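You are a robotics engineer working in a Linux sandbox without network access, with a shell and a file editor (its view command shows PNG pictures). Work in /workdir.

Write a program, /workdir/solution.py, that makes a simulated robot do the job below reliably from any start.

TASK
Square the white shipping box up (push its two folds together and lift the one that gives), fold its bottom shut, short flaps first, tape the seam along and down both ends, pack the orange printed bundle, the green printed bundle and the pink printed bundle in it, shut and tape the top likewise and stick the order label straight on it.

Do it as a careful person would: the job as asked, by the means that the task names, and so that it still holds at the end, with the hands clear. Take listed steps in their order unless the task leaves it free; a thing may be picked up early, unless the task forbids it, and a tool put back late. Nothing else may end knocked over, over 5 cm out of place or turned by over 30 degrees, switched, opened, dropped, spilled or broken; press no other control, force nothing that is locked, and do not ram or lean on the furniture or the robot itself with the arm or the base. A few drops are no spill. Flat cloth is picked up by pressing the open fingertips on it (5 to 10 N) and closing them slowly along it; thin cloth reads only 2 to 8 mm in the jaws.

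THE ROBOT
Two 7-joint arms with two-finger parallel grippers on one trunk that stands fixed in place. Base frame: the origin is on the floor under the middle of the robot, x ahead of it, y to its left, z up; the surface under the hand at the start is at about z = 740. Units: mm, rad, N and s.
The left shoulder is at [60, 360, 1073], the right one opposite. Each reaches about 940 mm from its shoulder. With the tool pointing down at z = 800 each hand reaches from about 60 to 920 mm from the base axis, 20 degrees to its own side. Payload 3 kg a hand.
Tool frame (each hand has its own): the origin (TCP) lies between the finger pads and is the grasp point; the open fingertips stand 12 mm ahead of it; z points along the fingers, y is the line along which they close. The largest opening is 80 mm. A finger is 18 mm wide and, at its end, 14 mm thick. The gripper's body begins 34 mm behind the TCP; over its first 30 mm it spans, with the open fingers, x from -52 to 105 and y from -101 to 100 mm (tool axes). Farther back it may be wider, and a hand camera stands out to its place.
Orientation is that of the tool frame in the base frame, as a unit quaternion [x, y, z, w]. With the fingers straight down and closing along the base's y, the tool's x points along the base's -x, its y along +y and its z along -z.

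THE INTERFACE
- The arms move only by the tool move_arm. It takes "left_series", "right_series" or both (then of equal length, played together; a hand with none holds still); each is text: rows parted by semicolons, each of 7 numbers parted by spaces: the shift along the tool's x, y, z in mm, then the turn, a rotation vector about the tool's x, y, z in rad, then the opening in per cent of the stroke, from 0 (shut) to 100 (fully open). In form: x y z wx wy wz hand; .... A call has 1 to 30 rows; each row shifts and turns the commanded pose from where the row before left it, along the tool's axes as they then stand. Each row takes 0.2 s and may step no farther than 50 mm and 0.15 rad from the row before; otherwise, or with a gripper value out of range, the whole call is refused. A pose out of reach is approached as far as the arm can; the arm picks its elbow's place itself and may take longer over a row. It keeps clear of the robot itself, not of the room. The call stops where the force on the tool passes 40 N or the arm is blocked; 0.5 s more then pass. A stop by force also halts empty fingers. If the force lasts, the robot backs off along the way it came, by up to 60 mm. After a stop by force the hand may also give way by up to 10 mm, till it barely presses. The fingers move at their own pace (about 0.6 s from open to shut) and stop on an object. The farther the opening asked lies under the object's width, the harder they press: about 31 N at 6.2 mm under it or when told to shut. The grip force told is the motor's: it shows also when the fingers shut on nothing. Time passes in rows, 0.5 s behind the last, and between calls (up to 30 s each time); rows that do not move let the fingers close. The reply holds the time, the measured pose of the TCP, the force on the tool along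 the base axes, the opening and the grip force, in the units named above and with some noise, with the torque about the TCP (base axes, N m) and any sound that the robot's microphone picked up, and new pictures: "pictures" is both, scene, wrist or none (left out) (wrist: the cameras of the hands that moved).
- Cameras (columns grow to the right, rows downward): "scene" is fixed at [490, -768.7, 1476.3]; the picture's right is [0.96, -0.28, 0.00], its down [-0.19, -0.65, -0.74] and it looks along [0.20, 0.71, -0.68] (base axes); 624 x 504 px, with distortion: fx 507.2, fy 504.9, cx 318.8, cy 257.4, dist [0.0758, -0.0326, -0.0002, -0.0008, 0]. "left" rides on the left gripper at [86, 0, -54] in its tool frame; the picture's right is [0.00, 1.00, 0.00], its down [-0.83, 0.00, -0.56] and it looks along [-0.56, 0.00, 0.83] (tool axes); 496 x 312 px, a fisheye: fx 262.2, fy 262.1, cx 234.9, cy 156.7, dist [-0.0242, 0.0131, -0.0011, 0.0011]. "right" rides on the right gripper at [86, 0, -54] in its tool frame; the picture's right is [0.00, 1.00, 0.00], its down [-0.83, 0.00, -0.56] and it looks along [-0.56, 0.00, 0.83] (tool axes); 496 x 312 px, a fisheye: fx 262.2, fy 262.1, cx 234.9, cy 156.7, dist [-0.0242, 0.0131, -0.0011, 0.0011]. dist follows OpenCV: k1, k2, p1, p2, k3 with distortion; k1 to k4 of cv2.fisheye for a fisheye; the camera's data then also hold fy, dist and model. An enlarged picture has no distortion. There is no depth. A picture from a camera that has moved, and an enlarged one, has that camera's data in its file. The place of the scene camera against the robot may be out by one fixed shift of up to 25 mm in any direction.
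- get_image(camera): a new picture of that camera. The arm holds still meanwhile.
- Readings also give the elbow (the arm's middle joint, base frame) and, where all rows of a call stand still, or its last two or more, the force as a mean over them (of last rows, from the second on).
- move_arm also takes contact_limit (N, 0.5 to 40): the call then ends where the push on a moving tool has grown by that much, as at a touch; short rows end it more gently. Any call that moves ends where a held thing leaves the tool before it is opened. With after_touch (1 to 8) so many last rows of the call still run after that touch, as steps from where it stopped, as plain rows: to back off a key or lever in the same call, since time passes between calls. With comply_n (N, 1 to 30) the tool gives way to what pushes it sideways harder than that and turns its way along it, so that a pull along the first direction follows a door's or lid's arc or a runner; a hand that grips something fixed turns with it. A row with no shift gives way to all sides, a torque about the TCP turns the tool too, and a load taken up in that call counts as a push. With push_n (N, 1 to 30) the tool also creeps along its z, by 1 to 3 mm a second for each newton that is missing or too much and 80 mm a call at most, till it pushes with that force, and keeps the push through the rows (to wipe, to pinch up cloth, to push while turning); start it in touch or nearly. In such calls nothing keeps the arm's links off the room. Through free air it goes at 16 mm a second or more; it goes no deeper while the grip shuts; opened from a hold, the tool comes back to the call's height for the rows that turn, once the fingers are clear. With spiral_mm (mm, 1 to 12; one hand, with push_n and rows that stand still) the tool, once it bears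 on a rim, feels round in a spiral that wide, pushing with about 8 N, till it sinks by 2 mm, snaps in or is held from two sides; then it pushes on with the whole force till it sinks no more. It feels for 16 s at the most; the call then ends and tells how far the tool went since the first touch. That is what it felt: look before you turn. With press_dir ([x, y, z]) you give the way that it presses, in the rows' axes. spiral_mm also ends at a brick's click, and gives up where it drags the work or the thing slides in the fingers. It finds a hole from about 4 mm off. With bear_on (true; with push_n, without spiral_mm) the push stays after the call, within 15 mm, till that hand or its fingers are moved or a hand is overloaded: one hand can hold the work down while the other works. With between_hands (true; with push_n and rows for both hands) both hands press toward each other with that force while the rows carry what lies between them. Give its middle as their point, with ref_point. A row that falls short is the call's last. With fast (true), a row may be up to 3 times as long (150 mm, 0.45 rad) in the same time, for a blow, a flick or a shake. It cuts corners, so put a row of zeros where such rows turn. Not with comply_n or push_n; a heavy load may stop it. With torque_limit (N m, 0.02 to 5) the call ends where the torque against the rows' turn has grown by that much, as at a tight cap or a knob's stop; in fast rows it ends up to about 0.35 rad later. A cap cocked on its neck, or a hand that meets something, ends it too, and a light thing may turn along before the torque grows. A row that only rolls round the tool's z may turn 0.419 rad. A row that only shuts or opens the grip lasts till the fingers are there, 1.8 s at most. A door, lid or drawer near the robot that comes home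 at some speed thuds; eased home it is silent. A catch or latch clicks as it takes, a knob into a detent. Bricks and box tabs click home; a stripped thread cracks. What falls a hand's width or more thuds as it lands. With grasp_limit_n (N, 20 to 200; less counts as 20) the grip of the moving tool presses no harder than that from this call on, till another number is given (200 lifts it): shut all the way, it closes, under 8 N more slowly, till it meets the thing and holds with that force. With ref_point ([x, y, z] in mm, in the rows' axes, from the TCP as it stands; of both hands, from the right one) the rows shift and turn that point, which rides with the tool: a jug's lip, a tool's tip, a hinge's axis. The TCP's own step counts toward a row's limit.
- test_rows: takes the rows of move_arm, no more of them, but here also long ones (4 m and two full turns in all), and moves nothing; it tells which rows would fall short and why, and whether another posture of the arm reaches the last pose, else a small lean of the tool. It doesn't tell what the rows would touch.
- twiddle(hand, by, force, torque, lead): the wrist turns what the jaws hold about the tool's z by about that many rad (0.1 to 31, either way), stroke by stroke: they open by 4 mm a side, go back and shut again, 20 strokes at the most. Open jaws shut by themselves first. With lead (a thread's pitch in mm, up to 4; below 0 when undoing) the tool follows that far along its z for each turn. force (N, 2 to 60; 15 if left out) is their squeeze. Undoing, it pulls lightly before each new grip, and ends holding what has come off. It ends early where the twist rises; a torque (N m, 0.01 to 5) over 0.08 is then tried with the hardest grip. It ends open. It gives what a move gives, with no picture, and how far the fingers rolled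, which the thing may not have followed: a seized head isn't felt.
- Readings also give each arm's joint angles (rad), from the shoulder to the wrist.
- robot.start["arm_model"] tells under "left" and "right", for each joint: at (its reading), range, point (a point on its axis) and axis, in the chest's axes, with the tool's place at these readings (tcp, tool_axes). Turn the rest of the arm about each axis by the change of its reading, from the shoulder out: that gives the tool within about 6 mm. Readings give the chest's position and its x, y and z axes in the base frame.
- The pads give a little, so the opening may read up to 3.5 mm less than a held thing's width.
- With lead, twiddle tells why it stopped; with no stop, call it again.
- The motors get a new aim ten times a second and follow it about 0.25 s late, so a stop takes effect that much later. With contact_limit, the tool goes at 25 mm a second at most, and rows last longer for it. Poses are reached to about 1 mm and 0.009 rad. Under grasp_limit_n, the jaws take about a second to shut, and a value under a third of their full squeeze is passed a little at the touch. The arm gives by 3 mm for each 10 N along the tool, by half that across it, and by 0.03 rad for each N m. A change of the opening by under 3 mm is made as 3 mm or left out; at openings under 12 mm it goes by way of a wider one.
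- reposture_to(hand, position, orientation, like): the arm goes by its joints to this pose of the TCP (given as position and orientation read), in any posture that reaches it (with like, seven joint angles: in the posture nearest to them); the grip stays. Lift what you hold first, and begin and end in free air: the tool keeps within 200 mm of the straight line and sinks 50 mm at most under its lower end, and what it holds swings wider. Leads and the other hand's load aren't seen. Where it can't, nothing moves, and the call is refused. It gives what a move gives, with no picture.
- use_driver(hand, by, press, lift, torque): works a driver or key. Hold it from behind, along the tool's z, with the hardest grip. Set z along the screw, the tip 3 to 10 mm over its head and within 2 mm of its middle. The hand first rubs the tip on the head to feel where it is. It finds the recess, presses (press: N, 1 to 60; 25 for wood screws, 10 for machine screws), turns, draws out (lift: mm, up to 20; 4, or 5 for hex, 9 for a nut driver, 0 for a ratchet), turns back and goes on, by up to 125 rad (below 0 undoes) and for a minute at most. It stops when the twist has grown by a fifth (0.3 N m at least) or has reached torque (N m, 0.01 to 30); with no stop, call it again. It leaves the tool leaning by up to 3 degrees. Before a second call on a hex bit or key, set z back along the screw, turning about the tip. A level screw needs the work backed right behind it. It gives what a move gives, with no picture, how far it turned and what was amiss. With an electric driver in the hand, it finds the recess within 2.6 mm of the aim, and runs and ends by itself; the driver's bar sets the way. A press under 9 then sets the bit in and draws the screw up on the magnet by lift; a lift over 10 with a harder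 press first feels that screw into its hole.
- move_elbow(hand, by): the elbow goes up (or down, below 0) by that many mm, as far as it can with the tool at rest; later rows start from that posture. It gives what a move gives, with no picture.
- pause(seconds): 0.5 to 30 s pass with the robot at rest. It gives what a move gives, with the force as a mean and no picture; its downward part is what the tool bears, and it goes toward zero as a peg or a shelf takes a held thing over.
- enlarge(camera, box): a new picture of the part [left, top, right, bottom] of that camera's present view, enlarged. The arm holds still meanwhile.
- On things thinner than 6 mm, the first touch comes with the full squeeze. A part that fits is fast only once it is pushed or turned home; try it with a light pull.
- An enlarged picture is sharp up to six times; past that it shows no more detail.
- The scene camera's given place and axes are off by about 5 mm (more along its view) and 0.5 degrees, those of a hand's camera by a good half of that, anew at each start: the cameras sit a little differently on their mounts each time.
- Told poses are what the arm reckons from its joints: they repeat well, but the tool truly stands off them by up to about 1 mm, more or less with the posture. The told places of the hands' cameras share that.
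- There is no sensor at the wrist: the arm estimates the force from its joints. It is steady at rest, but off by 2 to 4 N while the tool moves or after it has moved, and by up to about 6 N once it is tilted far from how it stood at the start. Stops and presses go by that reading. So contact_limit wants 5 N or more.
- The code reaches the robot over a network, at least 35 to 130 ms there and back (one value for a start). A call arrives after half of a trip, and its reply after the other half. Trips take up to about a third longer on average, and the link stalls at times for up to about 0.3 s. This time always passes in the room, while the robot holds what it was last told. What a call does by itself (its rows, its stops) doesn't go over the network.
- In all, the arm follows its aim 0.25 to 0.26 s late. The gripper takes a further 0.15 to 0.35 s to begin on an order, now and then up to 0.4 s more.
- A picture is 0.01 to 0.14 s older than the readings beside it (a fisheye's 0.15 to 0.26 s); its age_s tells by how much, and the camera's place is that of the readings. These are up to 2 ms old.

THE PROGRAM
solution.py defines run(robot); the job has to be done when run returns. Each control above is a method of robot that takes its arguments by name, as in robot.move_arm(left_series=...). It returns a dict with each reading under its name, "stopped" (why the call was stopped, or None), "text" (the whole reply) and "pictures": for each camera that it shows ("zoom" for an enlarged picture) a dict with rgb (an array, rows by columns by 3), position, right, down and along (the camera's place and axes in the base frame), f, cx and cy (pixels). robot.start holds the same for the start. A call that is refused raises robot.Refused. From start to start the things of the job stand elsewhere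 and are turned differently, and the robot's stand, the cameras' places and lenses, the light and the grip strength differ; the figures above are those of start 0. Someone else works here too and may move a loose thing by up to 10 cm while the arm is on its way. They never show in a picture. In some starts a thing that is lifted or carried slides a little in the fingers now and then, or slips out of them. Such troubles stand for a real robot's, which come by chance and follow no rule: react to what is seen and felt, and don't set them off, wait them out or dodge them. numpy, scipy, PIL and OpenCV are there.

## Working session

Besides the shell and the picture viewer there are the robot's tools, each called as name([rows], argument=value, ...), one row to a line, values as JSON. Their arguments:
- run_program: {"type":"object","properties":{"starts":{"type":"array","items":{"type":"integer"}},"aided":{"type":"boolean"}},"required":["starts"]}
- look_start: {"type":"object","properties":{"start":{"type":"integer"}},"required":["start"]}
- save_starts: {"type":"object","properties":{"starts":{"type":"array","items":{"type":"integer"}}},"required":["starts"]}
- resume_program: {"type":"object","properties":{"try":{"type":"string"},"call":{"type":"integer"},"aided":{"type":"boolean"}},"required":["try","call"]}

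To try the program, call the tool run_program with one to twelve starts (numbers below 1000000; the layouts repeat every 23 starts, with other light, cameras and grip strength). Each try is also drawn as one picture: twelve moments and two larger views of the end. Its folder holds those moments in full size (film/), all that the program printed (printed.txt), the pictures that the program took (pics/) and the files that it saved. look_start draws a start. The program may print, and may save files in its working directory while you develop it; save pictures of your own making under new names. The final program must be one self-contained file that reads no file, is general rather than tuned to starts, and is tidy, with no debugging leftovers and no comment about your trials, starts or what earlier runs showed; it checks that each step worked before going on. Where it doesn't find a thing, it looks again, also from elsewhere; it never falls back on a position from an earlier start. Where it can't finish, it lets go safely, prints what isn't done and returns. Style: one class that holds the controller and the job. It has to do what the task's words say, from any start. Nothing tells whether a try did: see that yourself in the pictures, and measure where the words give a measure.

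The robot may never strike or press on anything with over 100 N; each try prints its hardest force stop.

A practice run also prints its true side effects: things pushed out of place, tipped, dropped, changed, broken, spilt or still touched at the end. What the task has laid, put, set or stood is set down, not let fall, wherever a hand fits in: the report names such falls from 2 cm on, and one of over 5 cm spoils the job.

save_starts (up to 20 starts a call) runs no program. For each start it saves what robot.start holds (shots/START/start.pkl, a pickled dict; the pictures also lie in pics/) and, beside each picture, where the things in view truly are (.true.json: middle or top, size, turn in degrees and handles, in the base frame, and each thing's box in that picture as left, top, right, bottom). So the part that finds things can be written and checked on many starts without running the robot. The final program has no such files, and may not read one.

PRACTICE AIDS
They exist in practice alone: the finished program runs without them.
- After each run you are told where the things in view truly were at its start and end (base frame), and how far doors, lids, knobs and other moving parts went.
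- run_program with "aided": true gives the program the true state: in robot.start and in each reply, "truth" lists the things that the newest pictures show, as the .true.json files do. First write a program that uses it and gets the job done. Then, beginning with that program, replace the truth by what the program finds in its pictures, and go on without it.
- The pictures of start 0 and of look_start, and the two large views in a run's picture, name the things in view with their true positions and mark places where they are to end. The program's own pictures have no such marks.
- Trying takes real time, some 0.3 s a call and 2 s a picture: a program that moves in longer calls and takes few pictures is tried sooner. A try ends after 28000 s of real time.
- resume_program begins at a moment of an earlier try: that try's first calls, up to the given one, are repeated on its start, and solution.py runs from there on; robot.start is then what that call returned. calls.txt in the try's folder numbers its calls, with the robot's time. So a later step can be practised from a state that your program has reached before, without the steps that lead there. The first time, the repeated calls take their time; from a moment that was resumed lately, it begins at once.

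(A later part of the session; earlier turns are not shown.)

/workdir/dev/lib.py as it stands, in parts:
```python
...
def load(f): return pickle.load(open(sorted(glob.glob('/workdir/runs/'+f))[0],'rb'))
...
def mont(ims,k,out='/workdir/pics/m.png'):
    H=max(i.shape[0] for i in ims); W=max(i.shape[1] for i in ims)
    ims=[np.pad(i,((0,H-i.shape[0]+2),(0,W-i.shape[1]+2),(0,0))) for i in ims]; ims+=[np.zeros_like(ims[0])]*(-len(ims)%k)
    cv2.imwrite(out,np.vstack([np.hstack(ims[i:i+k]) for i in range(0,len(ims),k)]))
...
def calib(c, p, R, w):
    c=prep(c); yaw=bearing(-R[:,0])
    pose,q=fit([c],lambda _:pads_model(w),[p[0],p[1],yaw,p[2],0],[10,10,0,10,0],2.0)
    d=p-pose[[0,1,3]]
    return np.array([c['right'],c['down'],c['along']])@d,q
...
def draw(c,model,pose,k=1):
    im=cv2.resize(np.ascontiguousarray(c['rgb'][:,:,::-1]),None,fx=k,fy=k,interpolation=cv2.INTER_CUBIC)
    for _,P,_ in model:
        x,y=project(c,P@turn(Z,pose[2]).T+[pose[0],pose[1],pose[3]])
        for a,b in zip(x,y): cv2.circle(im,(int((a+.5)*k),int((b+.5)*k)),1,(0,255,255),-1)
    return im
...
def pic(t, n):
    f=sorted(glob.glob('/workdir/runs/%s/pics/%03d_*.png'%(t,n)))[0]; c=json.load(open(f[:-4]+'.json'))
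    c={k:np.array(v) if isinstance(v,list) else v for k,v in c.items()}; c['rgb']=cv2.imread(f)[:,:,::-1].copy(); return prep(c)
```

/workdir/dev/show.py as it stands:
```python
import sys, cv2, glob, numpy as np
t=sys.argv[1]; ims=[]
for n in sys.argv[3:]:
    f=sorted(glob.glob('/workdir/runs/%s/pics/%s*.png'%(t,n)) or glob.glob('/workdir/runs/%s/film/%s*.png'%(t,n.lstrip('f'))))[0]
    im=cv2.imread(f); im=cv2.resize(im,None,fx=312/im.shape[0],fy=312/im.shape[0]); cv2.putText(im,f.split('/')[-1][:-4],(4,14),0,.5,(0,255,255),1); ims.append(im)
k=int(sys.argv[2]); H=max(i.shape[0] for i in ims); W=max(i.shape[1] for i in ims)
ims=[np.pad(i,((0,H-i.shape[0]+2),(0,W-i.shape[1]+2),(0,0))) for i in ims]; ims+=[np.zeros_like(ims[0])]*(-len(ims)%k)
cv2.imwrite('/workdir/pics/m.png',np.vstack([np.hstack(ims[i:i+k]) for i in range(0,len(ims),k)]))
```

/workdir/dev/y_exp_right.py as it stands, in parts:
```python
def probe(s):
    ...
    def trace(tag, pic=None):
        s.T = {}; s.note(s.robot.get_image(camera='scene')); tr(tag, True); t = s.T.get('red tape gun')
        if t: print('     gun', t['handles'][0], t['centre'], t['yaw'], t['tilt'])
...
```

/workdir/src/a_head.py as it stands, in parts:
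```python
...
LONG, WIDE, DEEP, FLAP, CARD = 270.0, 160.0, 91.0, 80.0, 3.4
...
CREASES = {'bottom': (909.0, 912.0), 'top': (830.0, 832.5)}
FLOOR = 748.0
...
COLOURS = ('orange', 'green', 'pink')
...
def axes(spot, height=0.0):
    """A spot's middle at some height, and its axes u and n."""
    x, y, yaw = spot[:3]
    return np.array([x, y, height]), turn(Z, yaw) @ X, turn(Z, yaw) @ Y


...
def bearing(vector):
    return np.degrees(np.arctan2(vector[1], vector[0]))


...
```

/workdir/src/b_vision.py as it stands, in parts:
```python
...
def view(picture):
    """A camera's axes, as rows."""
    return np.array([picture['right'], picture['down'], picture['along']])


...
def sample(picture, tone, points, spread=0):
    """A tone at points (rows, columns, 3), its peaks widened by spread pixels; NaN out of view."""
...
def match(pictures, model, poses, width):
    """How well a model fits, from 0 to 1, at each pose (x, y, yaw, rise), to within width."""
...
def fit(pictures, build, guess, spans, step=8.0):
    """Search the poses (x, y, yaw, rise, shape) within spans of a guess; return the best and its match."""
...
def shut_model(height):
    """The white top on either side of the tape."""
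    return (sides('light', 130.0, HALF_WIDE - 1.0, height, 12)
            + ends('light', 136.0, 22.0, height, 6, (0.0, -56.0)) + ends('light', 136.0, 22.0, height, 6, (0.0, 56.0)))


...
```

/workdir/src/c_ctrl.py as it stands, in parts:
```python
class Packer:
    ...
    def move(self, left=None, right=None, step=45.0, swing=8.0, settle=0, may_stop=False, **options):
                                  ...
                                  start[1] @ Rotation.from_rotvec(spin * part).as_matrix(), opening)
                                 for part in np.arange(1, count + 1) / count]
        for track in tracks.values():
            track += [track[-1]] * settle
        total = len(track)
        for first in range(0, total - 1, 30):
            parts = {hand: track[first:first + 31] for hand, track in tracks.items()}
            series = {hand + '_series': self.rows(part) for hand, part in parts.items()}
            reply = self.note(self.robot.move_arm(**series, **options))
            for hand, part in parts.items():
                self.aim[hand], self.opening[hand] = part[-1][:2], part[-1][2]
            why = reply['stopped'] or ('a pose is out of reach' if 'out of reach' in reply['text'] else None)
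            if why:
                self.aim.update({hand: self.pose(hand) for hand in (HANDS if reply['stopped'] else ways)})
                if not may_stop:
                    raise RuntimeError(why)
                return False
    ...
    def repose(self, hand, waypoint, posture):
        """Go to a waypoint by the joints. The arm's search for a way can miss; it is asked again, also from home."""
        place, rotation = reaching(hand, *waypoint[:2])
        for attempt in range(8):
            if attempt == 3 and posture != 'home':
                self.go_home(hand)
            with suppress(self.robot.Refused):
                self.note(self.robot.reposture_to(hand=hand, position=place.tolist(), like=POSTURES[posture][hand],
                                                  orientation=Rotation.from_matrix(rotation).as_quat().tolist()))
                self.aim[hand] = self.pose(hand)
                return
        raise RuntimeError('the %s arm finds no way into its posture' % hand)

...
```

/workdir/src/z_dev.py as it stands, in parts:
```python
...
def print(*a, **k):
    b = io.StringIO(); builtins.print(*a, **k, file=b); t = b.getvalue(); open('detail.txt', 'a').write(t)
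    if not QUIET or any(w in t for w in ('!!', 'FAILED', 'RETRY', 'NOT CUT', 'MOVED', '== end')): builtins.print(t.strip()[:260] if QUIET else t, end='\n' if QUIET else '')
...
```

View /workdir/runs/114_start63/film.png

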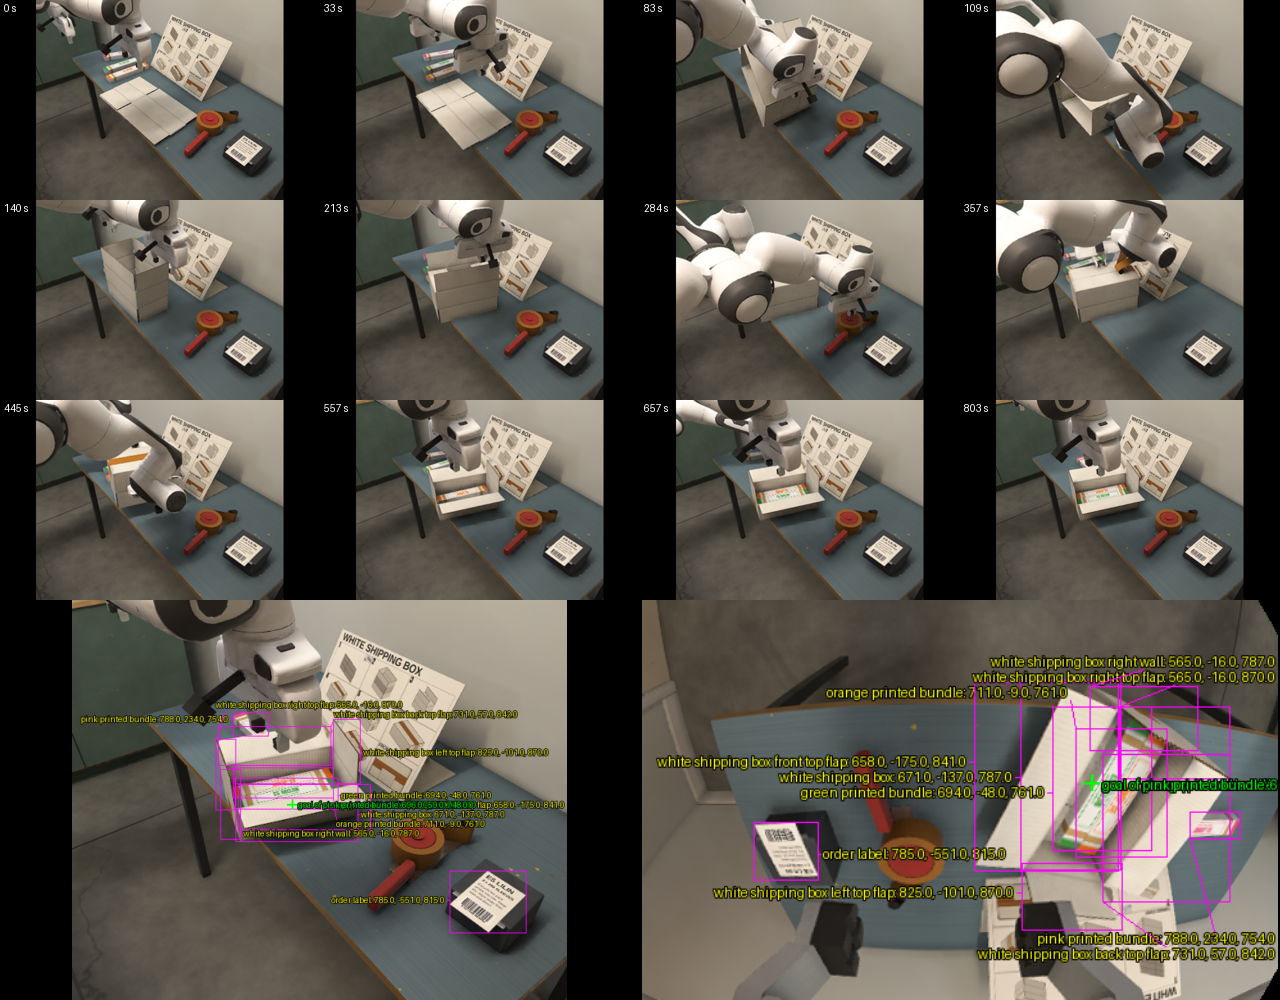

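```bash
cd /workdir && python3 dev/show.py 114_start63 3 293 309 315 320 339 358 && python3 - <<'E'
import json,glob
for n in (293,315,320,339,358):
    c=json.load(open(glob.glob('/workdir/runs/114_start63/pics/%d_*.json'%n)[0])); print(n,c['position'],c['along'])
E
```

```text
293 [703.3, 384.5, 1053.7] [0.5632, -0.0041, -0.8263]
315 [703.7, 388.8, 1054.4] [0.5613, -0.0036, -0.8276]
320 [653.2, 464.3, 1055.5] [0.5598, 0.005, -0.8287]
339 [649.0, 464.0, 1055.4] [0.5607, 0.0023, -0.828]
358 [646.0, 463.0, 1054.6] [0.5615, -0.0001, -0.8275]
```

View /workdir/pics/m.png

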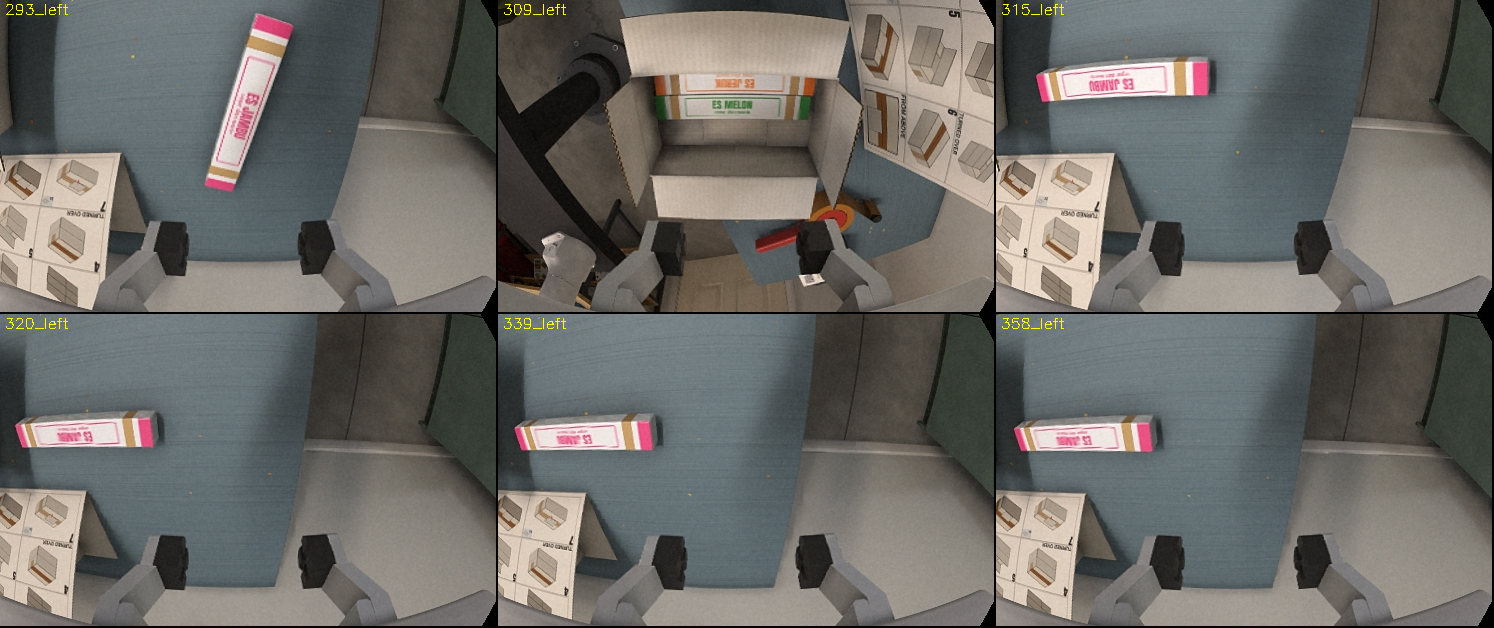

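```bash
cd /workdir/runs && f(){ awk -v a=$2 '$1>=a' $1/calls.txt | awk '{printf "%s %s %s | ", $1,$2,$4}' | sed 's/move_arm/m/g; s/reposture_to/R/g; s/get_image/I/g'; echo; ls $1/pics/*.png | tail -$3 | xargs -n1 basename | tr '\n' ' '; echo; }; f 114_start66 205 30; f 114_start72 84 12; ls 114_start72/film | tr '\n' ' '
```

```text
205 563.0 m | 206 565.1 m | 207 566.5 m | 208 568.1 m | 209 570.1 m | 210 571.9 m | 211 576.9 R | 212 577.8 R | 213 583.0 m | 214 583.1 I | 215 583.3 I | 216 585.0 m | 217 587.9 R | 218 590.0 R | 219 592.3 m | 220 592.4 I | 221 594.2 m | 222 595.0 R | 223 600.9 m | 224 602.3 m | 225 607.6 m | 226 609.6 m | 227 611.0 m | 228 613.7 m | 229 618.7 m | 230 622.4 m | 231 622.5 I | 232 624.1 m | 233 627.1 m | 234 629.4 m | 235 631.6 m | 236 633.7 m | 237 636.3 m | 238 640.8 m | 239 640.9 I | 240 641.0 I | 241 643.2 m | 242 646.0 R | 243 648.2 R | 244 651.3 m | 245 651.5 I | 246 652.6 m | 247 653.4 R | 248 659.3 m | 249 660.7 m | 250 665.9 m | 251 668.0 m | 252 669.4 m | 253 672.2 m | 254 678.8 m | 255 682.6 m | 256 682.7 I | 257 684.3 m | 258 687.3 m | 259 689.6 m | 260 691.5 m | 261 694.1 m | 262 698.6 m | 263 698.7 I | 264 698.9 I | 265 700.6 m | 266 703.4 R | 267 705.4 R | 268 710.3 m | 269 711.2 m | 270 713.5 m | 271 718.1 m | 272 719.6 m | 273 750.2 pause | 274 753.8 m | 275 758.4 m | 276 758.5 I | 277 758.7 I | 278 760.5 m | 279 763.4 R | 280 766.1 R | 281 769.9 m | 282 770.7 m | 283 772.9 m | 284 777.6 m | 285 779.0 m | 286 809.6 pause | 287 813.1 m | 288 818.5 m | 289 818.6 I | 290 818.8 I | 291 820.5 m | 292 823.3 R | 293 825.5 R | 294 829.2 m | 295 830.2 m | 296 832.5 m | 297 837.1 m | 298 838.5 m | 299 869.2 pause | 300 872.8 m | 301 877.4 m | 302 877.6 I | 303 877.7 I | 304 879.4 m | 305 882.2 R | 306 885.0 R | 307 889.0 m | 308 890.0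 m | 309 892.4 m | 310 897.0 m | 311 898.5 m | 312 929.1 pause | 313 933.3 m | 314 937.9 m | 315 938.0 I | 316 938.2 I | 317 941.1 m | 318 941.9 m | 319 944.7 R | 320 946.9 R | 
168_right.png 171_left.png 172_right.png 192_left.png 193_right.png 200_left.png 201_right.png 207_left.png 220_right.png 227_left.png 228_right.png 234_left.png 249_left.png 250_right.png 255_left.png 267_right.png 276_left.png 277_right.png 282_left.png 294_right.png 301_left.png 302_right.png 316_left.png 317_right.png 330_left.png 331_right.png 344_left.png 345_right.png 358_left.png 359_right.png 
84 264.2 I | 85 265.0 m | 86 267.4 R | 87 268.1 m | 88 269.9 m | 89 269.9 I | 90 273.4 m | 91 279.4 m | 92 281.5 m | 93 282.7 m | 94 284.0 m | 95 286.2 m | 96 289.7 m | 97 289.8 I | 98 291.8 m | 99 292.9 m | 100 292.9 I | 101 295.8 m | 102 297.7 m | 103 299.9 m | 104 302.2 m | 105 308.8 m | 106 315.1 m | 107 316.6 m | 108 318.8 m | 109 320.7 m | 110 322.1 m | 111 324.1 m | 112 325.6 m | 113 327.1 m | 114 328.7 m | 115 330.2 m | 116 333.2 m | 117 337.4 m | 118 338.5 m | 119 339.6 m | 120 340.8 m | 121 341.9 m | 122 343.1 m | 123 344.3 m | 124 345.4 m | 125 346.6 m | 126 347.7 m | 127 348.9 m | 128 350.0 m | 129 351.2 m | 130 352.3 m | 131 353.1 m | 132 359.6 m | 133 366.2 m | 134 367.3 m | 135 369.1 m | 136 371.0 m | 137 372.8 m | 138 374.3 m | 139 375.9 m | 140 377.3 R | 141 379.1 R | 
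040_left.png 041_right.png 064_left.png 065_right.png 074_left.png 075_right.png 089_left.png 090_right.png 104_right.png 109_right.png 118_right.png 121_right.png 
00_0s.png 01_26s.png 02_48s.png 03_87s.png 04_107s.png 05_120s.png 06_174s.png 07_198s.png 08_261s.png 09_296s.png 10_351s.png 11_379s.png 
```

```bash
cd /workdir && python3 dev/show.py 114_start66 3 267 276 277 301 302 316 317 358 359
```

```text
(no output)
```

View /workdir/pics/m.png

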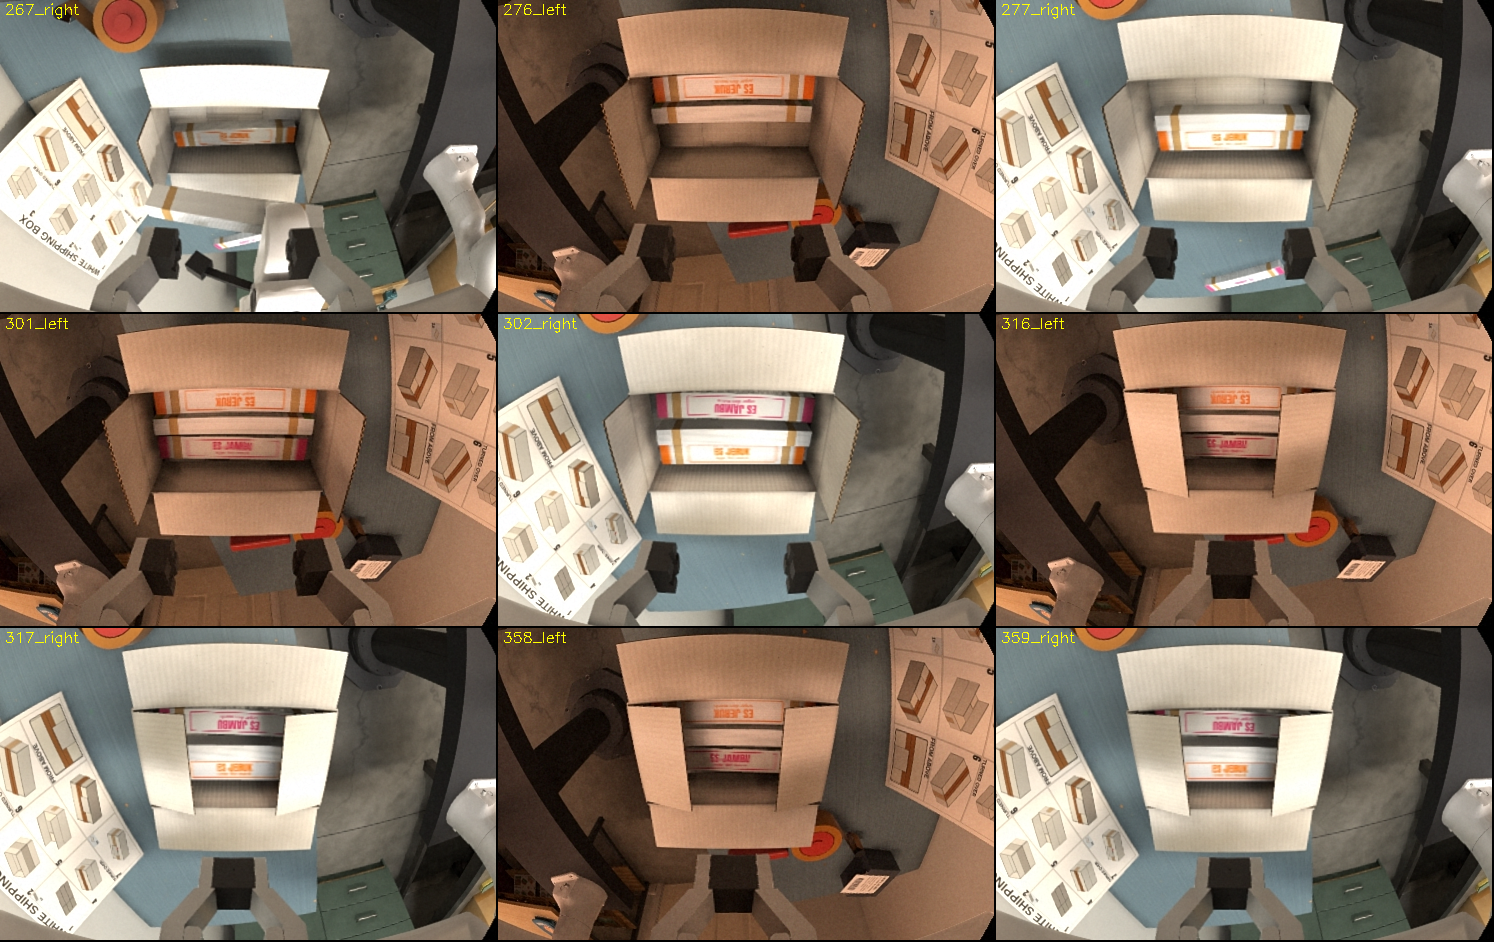

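```bash
cd /workdir/dev && cat > tmp_a.py <<'E'
from lib import *
t='114_start66'
for a in (276,301,316,358):
    P=[pic(t,a),pic(t,a+1)]
    g,q=fit(P,spread_model,[655,43,-13,0,78],[40,40,10,0,12],10.)
    centre,u,n=axes(g,FLOOR+35.)
    along, aside = np.r_[-132:-98, 98:132], np.r_[-84:84]
    pts = centre + along[:, None, None] * u + aside[:, None] * n
    print(a,g,round(q,2),[(c,[int(np.sum(sample(p,c,pts)>0.6)) for p in P]) for c in COLOURS])
# cast of the white card per run
import os
for t in sorted(glob.glob('/workdir/runs/114_*')+glob.glob('/workdir/runs/108_*')):
    t=os.path.basename(t); out=[]
    for h in 'left','right':
        fs=sorted(glob.glob('/workdir/runs/%s/pics/*_%s.png'%(t,h)))
        row=[]
        for f in fs[2:16:4]:
            im=cv2.imread(f)[:,:,::-1].astype(float); L=im.sum(2); ok=(L>np.percentile(L,90))&(im.max(2)<250)
            if ok.sum()>100: r,g,b=np.log(np.median(im[ok],0)+8); row.append('%.2f,%.2f'%(r-g,g-b))
        out.append(' '.join(row))
    print(t,' | '.join(out))
E
python3 tmp_a.py; cd .. && python3 dev/show.py 114_start72 3 104 109 118 121 f09 f10
```

```text
276 [659.    47.25 -14.03   0.    77.38] 0.84 [('orange', [2210, 1205]), ('green', [0, 0]), ('pink', [0, 0])]
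301 [658.75  46.   -13.43   0.    77.38] 0.86 [('orange', [2211, 1144]), ('green', [0, 0]), ('pink', [1017, 1316])]
316 [658.25  46.25 -13.6    0.    77.75] 0.85 [('orange', [374, 0]), ('green', [0, 0]), ('pink', [0, 82])]
358 [656.75  46.25 -13.43   0.    78.  ] 0.86 [('orange', [379, 0]), ('green', [0, 0]), ('pink', [0, 70])]
108_start53 0.10,0.12 0.10,0.11 0.11,0.14 0.11,0.12 | 0.09,0.12 0.09,0.12 0.09,0.12 0.10,0.12
108_start54 0.04,0.10 0.05,0.10 0.07,0.10 0.05,0.10 | 0.09,0.13 0.10,0.13 0.09,0.13 0.10,0.12
108_start55 0.00,0.06 0.01,0.07 | 0.05,0.10 0.06,0.10 0.05,0.11 0.06,0.10
108_start56 0.05,0.08 0.06,0.08 | 0.05,0.09 0.05,0.10 0.05,0.09
108_start57 0.02,0.07 0.03,0.08 0.05,0.07 0.03,0.07 | 0.00,0.08 0.01,0.07 0.01,0.07 0.01,0.06
108_start58 0.04,0.06 0.06,0.07 0.05,0.07 0.04,0.07 | 0.04,0.04 0.05,0.05 0.04,0.04 0.04,0.04
108_start59 0.03,0.08 0.05,0.08 0.05,0.08 0.03,0.07 | 0.10,0.10 0.11,0.10 0.11,0.11 0.10,0.10
108_start60 0.10,0.11 0.12,0.12 0.13,0.13 0.10,0.12 | 0.09,0.12 0.11,0.11 0.10,0.12 0.11,0.12
108_start61 0.03,0.08 0.04,0.09 | -0.01,0.04 0.00,0.04 0.00,0.05 -0.18,-0.05
108_start62 0.05,0.13 0.07,0.15 0.08,0.15 0.07,0.15 | 0.06,0.14 0.08,0.15 0.07,0.14 0.08,0.15
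114_start63 0.07,0.08 0.08,0.08 0.08,0.08 0.06,0.07 | 0.06,0.10 0.07,0.10 0.07,0.11 0.06,0.10
114_start64 0.07,0.08 0.08,0.08 0.08,0.12 0.08,0.09 | 0.04,0.10 0.05,0.09 0.04,0.10 0.04,0.09
114_start65 0.07,0.10 0.08,0.11 0.08,0.11 0.08,0.11 | 0.06,0.13 0.07,0.13 0.06,0.13 0.07,0.13
114_start66 0.25,0.19 0.27,0.23 0.30,0.24 0.27,0.23 | 0.07,0.10 0.05,0.10 0.06,0.09
114_start67 -0.01,-0.00 -0.00,0.00 0.01,0.02 0.02,0.03 | 0.01,0.03 0.02,0.04
114_start68 0.04,0.11 0.07,0.12 0.09,0.13 0.05,0.12 | 0.00,0.08 0.01,0.09 0.01,0.08 0.02,0.09
114_start69 0.12,0.16 0.14,0.17 0.14,0.17 0.13,0.17 | 0.07,0.13 0.08,0.13 0.08,0.13 0.09,0.13
114_start70 0.08,0.12 0.09,0.13 0.11,0.13 0.07,0.12 | 0.03,0.10 0.05,0.12 0.05,0.10
114_start71 0.04,0.10 0.04,0.10 0.05,0.12 0.06,0.12 | 0.02,0.08 0.02,0.08 0.03,0.08 0.03,0.09
114_start72 0.04,0.02 0.05,0.03 | 0.05,0.02 0.05,0.03 0.06,0.03
```

View /workdir/pics/m.png

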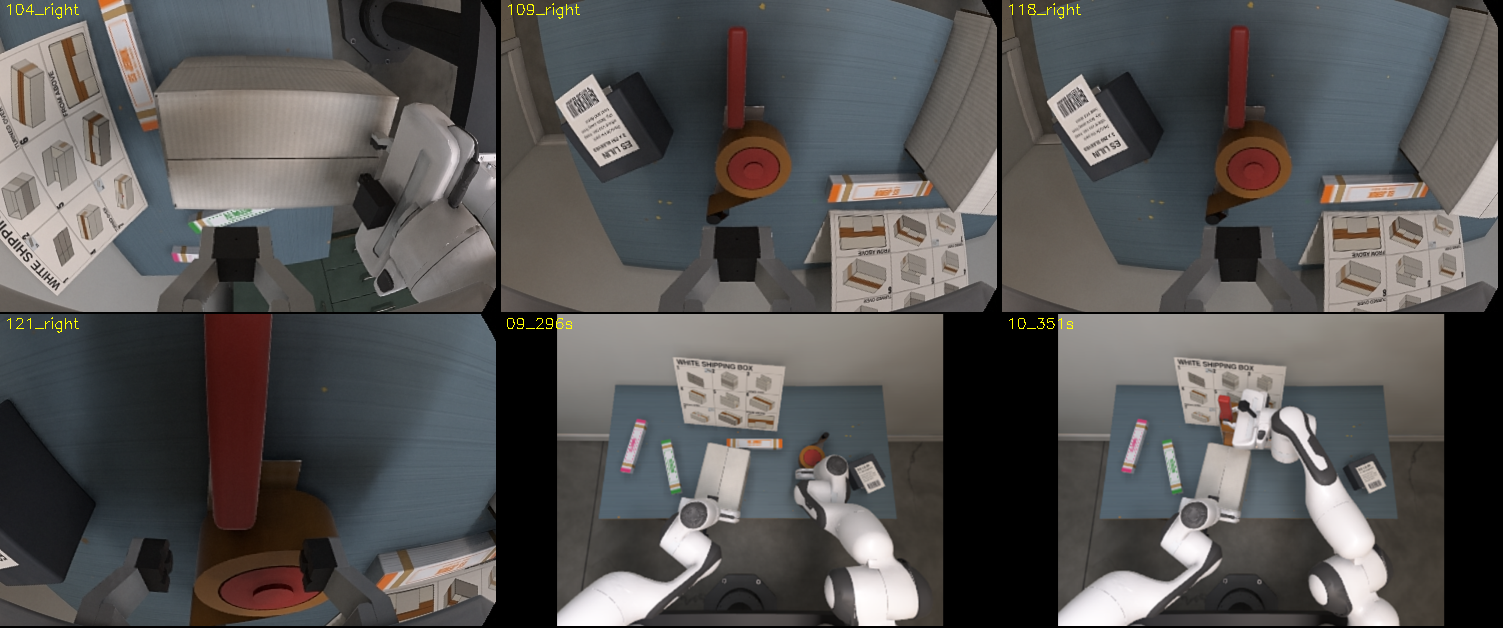

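```bash
cd /workdir && cat > dev/peek.py <<'E'
def run(robot):
    s = robot.start
    print({k: s[k] for k in s if k.startswith('right_') and 'joint' not in k}, s.get('heard'), s.get('stopped'))
    T = {}
    for c in 'scene', 'left', 'right':
        r = robot.get_image(camera=c)
        for t in r.get('truth') or []: T[t['name']] = t
    for k in T:
        if 'gun' in k or k.endswith('inside'): print({a: b for a, b in T[k].items() if a not in ('box',)})
E
cp dev/peek.py solution.py
```

```text
(no output)
```

resume_program(try="114_start72", call=117, aided=true)

```text
start 72: the program ran to its end; ended at 338 s after 3 calls; force stops 0; side effects: order box back bottom is still touched; order box front bottom is still touched; tape gun is still touched; picture: runs/115_start72/film.png
truly, at the start (base frame, mm): orange printed bundle middle [853.0, -87.0, 754.0], turned -90.0 degrees; white shipping box inside top [633.0, 48.0, 823.0], turned -89.0 degrees; green printed bundle middle [749.0, 271.0, 754.0], turned -165.0 degrees; pink printed bundle middle [842.0, 438.0, 754.0], turned -11.0 degrees; order label middle [691.0, -555.0, 815.0], turned -67.0 degrees; white shipping box back bottom flap middle [589.0, -112.0, 751.0], turned to 0.0 degrees (shut 90.0, open 0.0); white shipping box back wall middle [675.0, -111.0, 751.0], turned to 178.0 degrees (shut 90.0, open 0.0); white shipping box back top flap middle [762.0, -110.0, 751.0], turned to 0.0 degrees (shut 90.0, open 0.0); white shipping box left bottom flap middle [589.0, 103.0, 748.0], turned to 0.0 degrees (shut 90.0, open 0.0); white shipping box front bottom flap middle [586.0, 48.0, 742.0], turned to 0.0 degrees (shut 90.0, open 0.0); red tape gun middle [742.0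, -357.0, 769.0], turned -1.0 degrees; white shipping box left wall middle [672.0, 104.0, 748.0], turned to 2.0 degrees (shut 90.0, open 0.0); white shipping box left top flap middle [754.0, 105.0, 748.0], turned to 0.0 degrees (shut 90.0, open 0.0); white shipping box front top flap middle [759.0, 50.0, 742.0], turned to 0.0 degrees (shut 90.0, open 0.0)
truly, at the end (base frame, mm): white shipping box middle [639.0, -42.0, 866.0], turned -11.0 degrees; orange printed bundle middle [853.0, -87.0, 754.0], turned -90.0 degrees; white shipping box inside top [655.0, 38.0, 906.0], turned -11.0 degrees; green printed bundle middle [749.0, 271.0, 754.0], turned -165.0 degrees; pink printed bundle middle [842.0, 438.0, 754.0], turned -11.0 degrees; order label middle [691.0, -555.0, 815.0], turned -67.0 degrees; white shipping box left bottom flap middle [561.0, 56.0, 907.0], turned to 92.3 degrees (shut 90.0, open 0.0); red tape gun middle [852.0, 0.0, 1075.0], turned 58.0 degrees; white shipping box left wall middle [521.0, 65.0, 866.0], turned to 89.4 degrees (shut 90.0, open 0.0); white shipping box front bottom flap middle [647.0, -2.0, 912.0], turned to 90.4 degrees (shut 90.0, open 0.0); white shipping box back bottom flap middle [664.0, 78.0, 912.0], turned to 90.4 degrees (shut 90.0, open 0.0); white shipping box left top flap middle [521.0, 64.0, 784.0], turned to 0.0 degrees (shut 90.0, open 0.0); white shipping box back wall middle [672.0, 118.0, 866.0], turned to 90.6 degrees (shut 90.0, open 0.0); white shipping box front top flap middle [639.0, -42.0, 780.0], turned to 0.5 degrees (shut 90.0, open 0.0); white shipping box right bottom flap middle [750.0, 20.0, 907.0], turned to 91.7 degrees (shut 90.0, open 0.0); white shipping box right wall middle [790.0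, 12.0, 866.0], turned to 89.4 degrees (shut 90.0, open 0.0)
truly, parts that move: white shipping box back bottom flap turns from 90 (shut) to 0 (open) degrees: 0 at the start, -0.1 to 90.4 on the way, 90.4 at the end; white shipping box back wall turns from 90 (shut) to 0 (open) degrees: 178 at the start, 45 to 178 on the way, 90.6 at the end; white shipping box back top flap turns from 90 (shut) to 0 (open) degrees: 0 at the start, -0.2 to 1.4 on the way, 1.3 at the end; white shipping box left bottom flap turns from 90 (shut) to 0 (open) degrees: 0 at the start, 0 to 151.9 on the way, 92.3 at the end; white shipping box front bottom flap turns from 90 (shut) to 0 (open) degrees: 0 at the start, -0.4 to 90.4 on the way, 90.4 at the end; white shipping box left wall turns from 90 (shut) to 0 (open) degrees: 2 at the start, 2 to 135 on the way, 89.4 at the end; white shipping box left top flap turns from 90 (shut) to 0 (open) degrees: 0 at the start, 0 to 0 on the way, 0 at the end; white shipping box front top flap turns from 90 (shut) to 0 (open) degrees: 0 at the start, 0 to 2.1 on the way, 0.5 at the end
{'right_position': [834.4, 2.7, 1102.9], 'right_orientation': [0.566, 0.473, 0.518, -0.433], 'right_contact_force': [1.7, 1.3, -4.7], 'right_mean force': [1.75, 1.34, -4.72], 'right_ft_torque': [-0.09, 0.07, 0.07], 'right_width': 21.8, 'right_gripper_force': 29.2, 'right_elbow': [354.1, -320.9, 1209.1]} None None
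{'name': 'white shipping box inside', 'top': [655.0, 38.0, 906.0], 'size': [258.0, 148.0], 'yaw': -11.0}
{'name': 'red tape gun', 'centre': [852.0, 0.0, 1075.0], 'size': [307.0, 125.0, 58.0], 'yaw': 58.0, 'tilt': 90, 'foot_top_z': [921.0, 1229.0], 'handles': [[834.0, 3.0, 1168.0]]}
```

```bash
cd /workdir && ls runs/115_start72/pics/*.png | xargs -n1 basename | tr '\n' ' '; python3 - <<'E'
import cv2,glob,numpy as np
fs=sorted(glob.glob('/workdir/runs/115_start72/pics/*.png'))[-3:]
ims=[cv2.imread(f) for f in fs]
ims=[cv2.resize(i,None,fx=400/i.shape[0],fy=400/i.shape[0]) for i in ims]
cv2.imwrite('/workdir/pics/m.png',np.hstack(ims))
E
```

```text
143_scene.png 144_left.png 145_right.png 
```

View /workdir/pics/m.png

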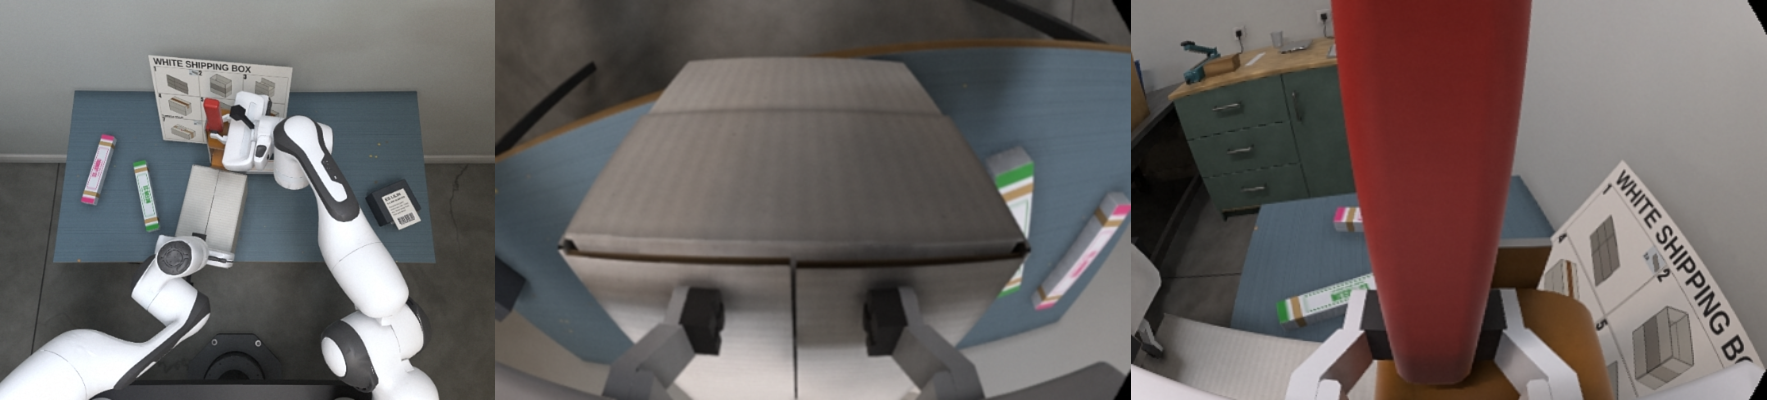

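```bash
cd /workdir/dev && cat > tmp_a.py <<'E'
from lib import *
t='114_start72'
def mount(t,n):
    c=pic(t,n); R=np.array([c['right'],c['down'],c['along']]).T@np.array([[0,1,0],[-.826,0,-.5636],[-.5636,0,.826]])
    return calib(c,c['position']-R@[86,0,-54],R,79.9)[0]
M={'left':mount(t,1),'right':mount(t,2)}; print(M)
def P(n,h):
    c=pic(t,n); c['position']=c['position']+M[h]@view(c); return c
g,q=fit([P(89,'left'),P(90,'right')],half_shut_model,[655,38,-11,0,0],[110,110,16,0,0],10.); print(g,q)
c=P(104,'right'); h=CREASES['bottom'][1]+CARD/2
s,q=fit([c],shut_model,[*g[:3],0,h],[25,25,8,0,0],6.); print(s,q)
for d in range(-6,30,2):
    p=np.array([655+d*.98,38-d*.19,-11,0,h],np.float32); print(d,['%.2f'%match([c],[f],p[None],2.4)[0] for f in shut_model(h)],'%.2f'%match([c],shut_model(h),p[None],2.4)[0])
mont([draw(c,shut_model(h),s,2),draw(c,shut_model(h),[655,38,-11,0],2)],2)
E
python3 tmp_a.py
```

```text
{'left': array([ 1.09, -0.13, -4.44]), 'right': array([-0.35,  0.5 , -2.08])}
[651.25  38.75 -11.6    0.     0.  ] 0.8052377019609723
[650.8   35.9  -11.94   0.   913.7 ] 0.5473694006601969
-6 ['0.51', '0.39', '-0.43', '0.87', '0.05', '0.47'] 0.35
-4 ['0.51', '0.45', '0.33', '0.50', '0.17', '0.82'] 0.47
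-2 ['0.53', '0.43', '0.98', '-0.40', '0.22', '0.95'] 0.46
0 ['0.54', '0.36', '1.00', '-0.41', '0.18', '0.82'] 0.42
2 ['0.53', '0.38', '0.99', '-0.12', '0.10', '0.59'] 0.42
4 ['0.54', '0.41', '0.19', '-0.10', '0.13', '0.07'] 0.27
6 ['0.54', '0.41', '-0.37', '-0.11', '0.17', '0.01'] 0.20
8 ['0.54', '0.45', '-0.40', '-0.09', '0.08', '0.02'] 0.20
10 ['0.53', '0.43', '-0.45', '-0.09', '0.08', '0.03'] 0.19
12 ['0.45', '0.38', '-0.48', '-0.11', '0.19', '0.03'] 0.16
14 ['0.49', '0.42', '-0.46', '-0.05', '0.24', '0.04'] 0.20
16 ['0.55', '0.44', '-0.38', '0.18', '0.45', '0.06'] 0.29
18 ['0.48', '0.46', '-0.36', '0.45', '0.89', '0.09'] 0.37
20 ['0.52', '0.45', '-0.31', '0.72', '0.99', '0.13'] 0.43
22 ['0.50', '0.44', '-0.13', '0.75', '0.97', '0.15'] 0.45
24 ['0.50', '0.47', '0.02', '0.50', '0.54', '0.15'] 0.39
26 ['0.51', '0.45', '-0.03', '0.24', '0.10', '0.21'] 0.30
28 ['0.51', '0.42', '-0.05', '0.00', '0.04', '0.25'] 0.26
```

View /workdir/pics/m.png

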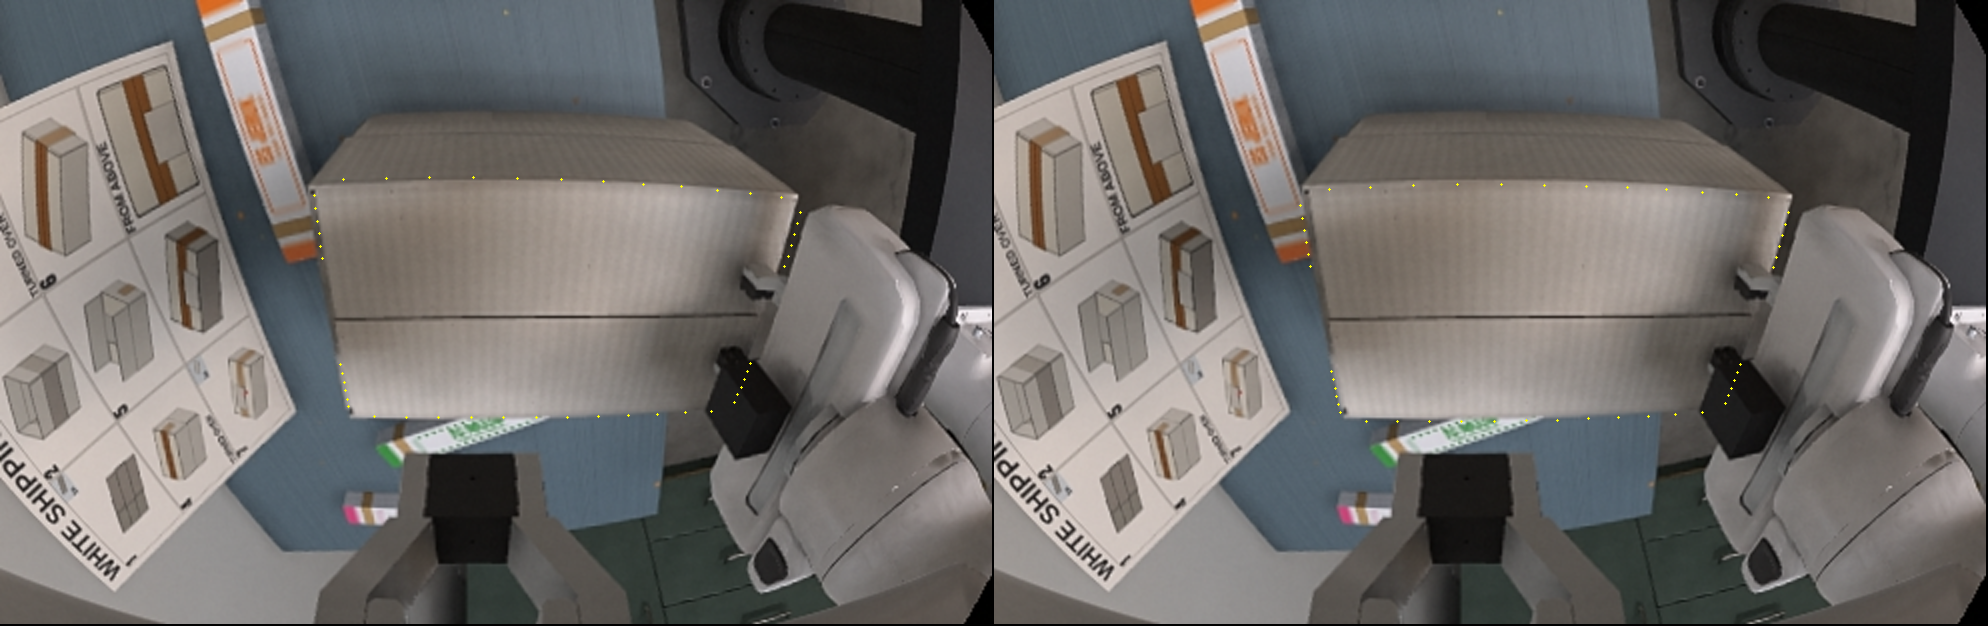

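```bash
cd /workdir && grep -ho "held flaps[^]]*]" runs/106_*/printed.txt | cut -c1-60 | tr '\n' ';' ; cd dev && cat > ev.py <<'E'
from lib import *
import os
def mount(t,n):
    c=pic(t,n); R=np.array([c['right'],c['down'],c['along']]).T@np.array([[0,1,0],[-.826,0,-.5636],[-.5636,0,.826]])
    return calib(c,c['position']-R@[86,0,-54],R,79.9)[0]
_M={}
def metas(t):
    out=[]
    for f in sorted(glob.glob('/workdir/runs/%s/pics/*.json'%t)):
        b=os.path.basename(f)
        if 'true' in b or 'scene' in b: continue
        c=json.load(open(f)); R=np.array([c['right'],c['down'],c['along']]).T@np.array([[0,1,0],[-.826,0,-.5636],[-.5636,0,.826]])
        out.append((int(b[:3]),b[4:-5],np.array(c['position'])-R@[86,0,-54],R))
    return out
def P(t,n,h):
    if (t,h) not in _M: _M[t,h]=mount(t,1+(h=='right'))
    c=pic(t,n); c['position']=c['position']+_M[t,h]@view(c); return c
def tries(*pre): return [os.path.basename(t) for p in pre for t in sorted(glob.glob('/workdir/runs/%s_*'%p))]
E
cat > tmp_a.py <<'E'
from ev import *
D=[]
for t in tries('100','108','114'):
    ms=metas(t)
    for i,(n,h,p,R) in enumerate(ms):
        for end in 'bottom','top':
            if h=='right' and abs(p[2]-CREASES[end][1]-190)<2.5 and R[1,0]<-.7 and ms[i-1][0]<n-3 and (i+1==len(ms) or ms[i+1][0]>n+1):
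                yaw=bearing(-R[:,0])-90; _,u,nn=axes([0,0,yaw]); c=p-55*u+85*nn
                D.append((t,n,end,np.array([c[0],c[1],yaw])))
print(len(D)); pickle.dump(D,open('held.pkl','wb'))
E
python3 tmp_a.py
```

```text
47
```

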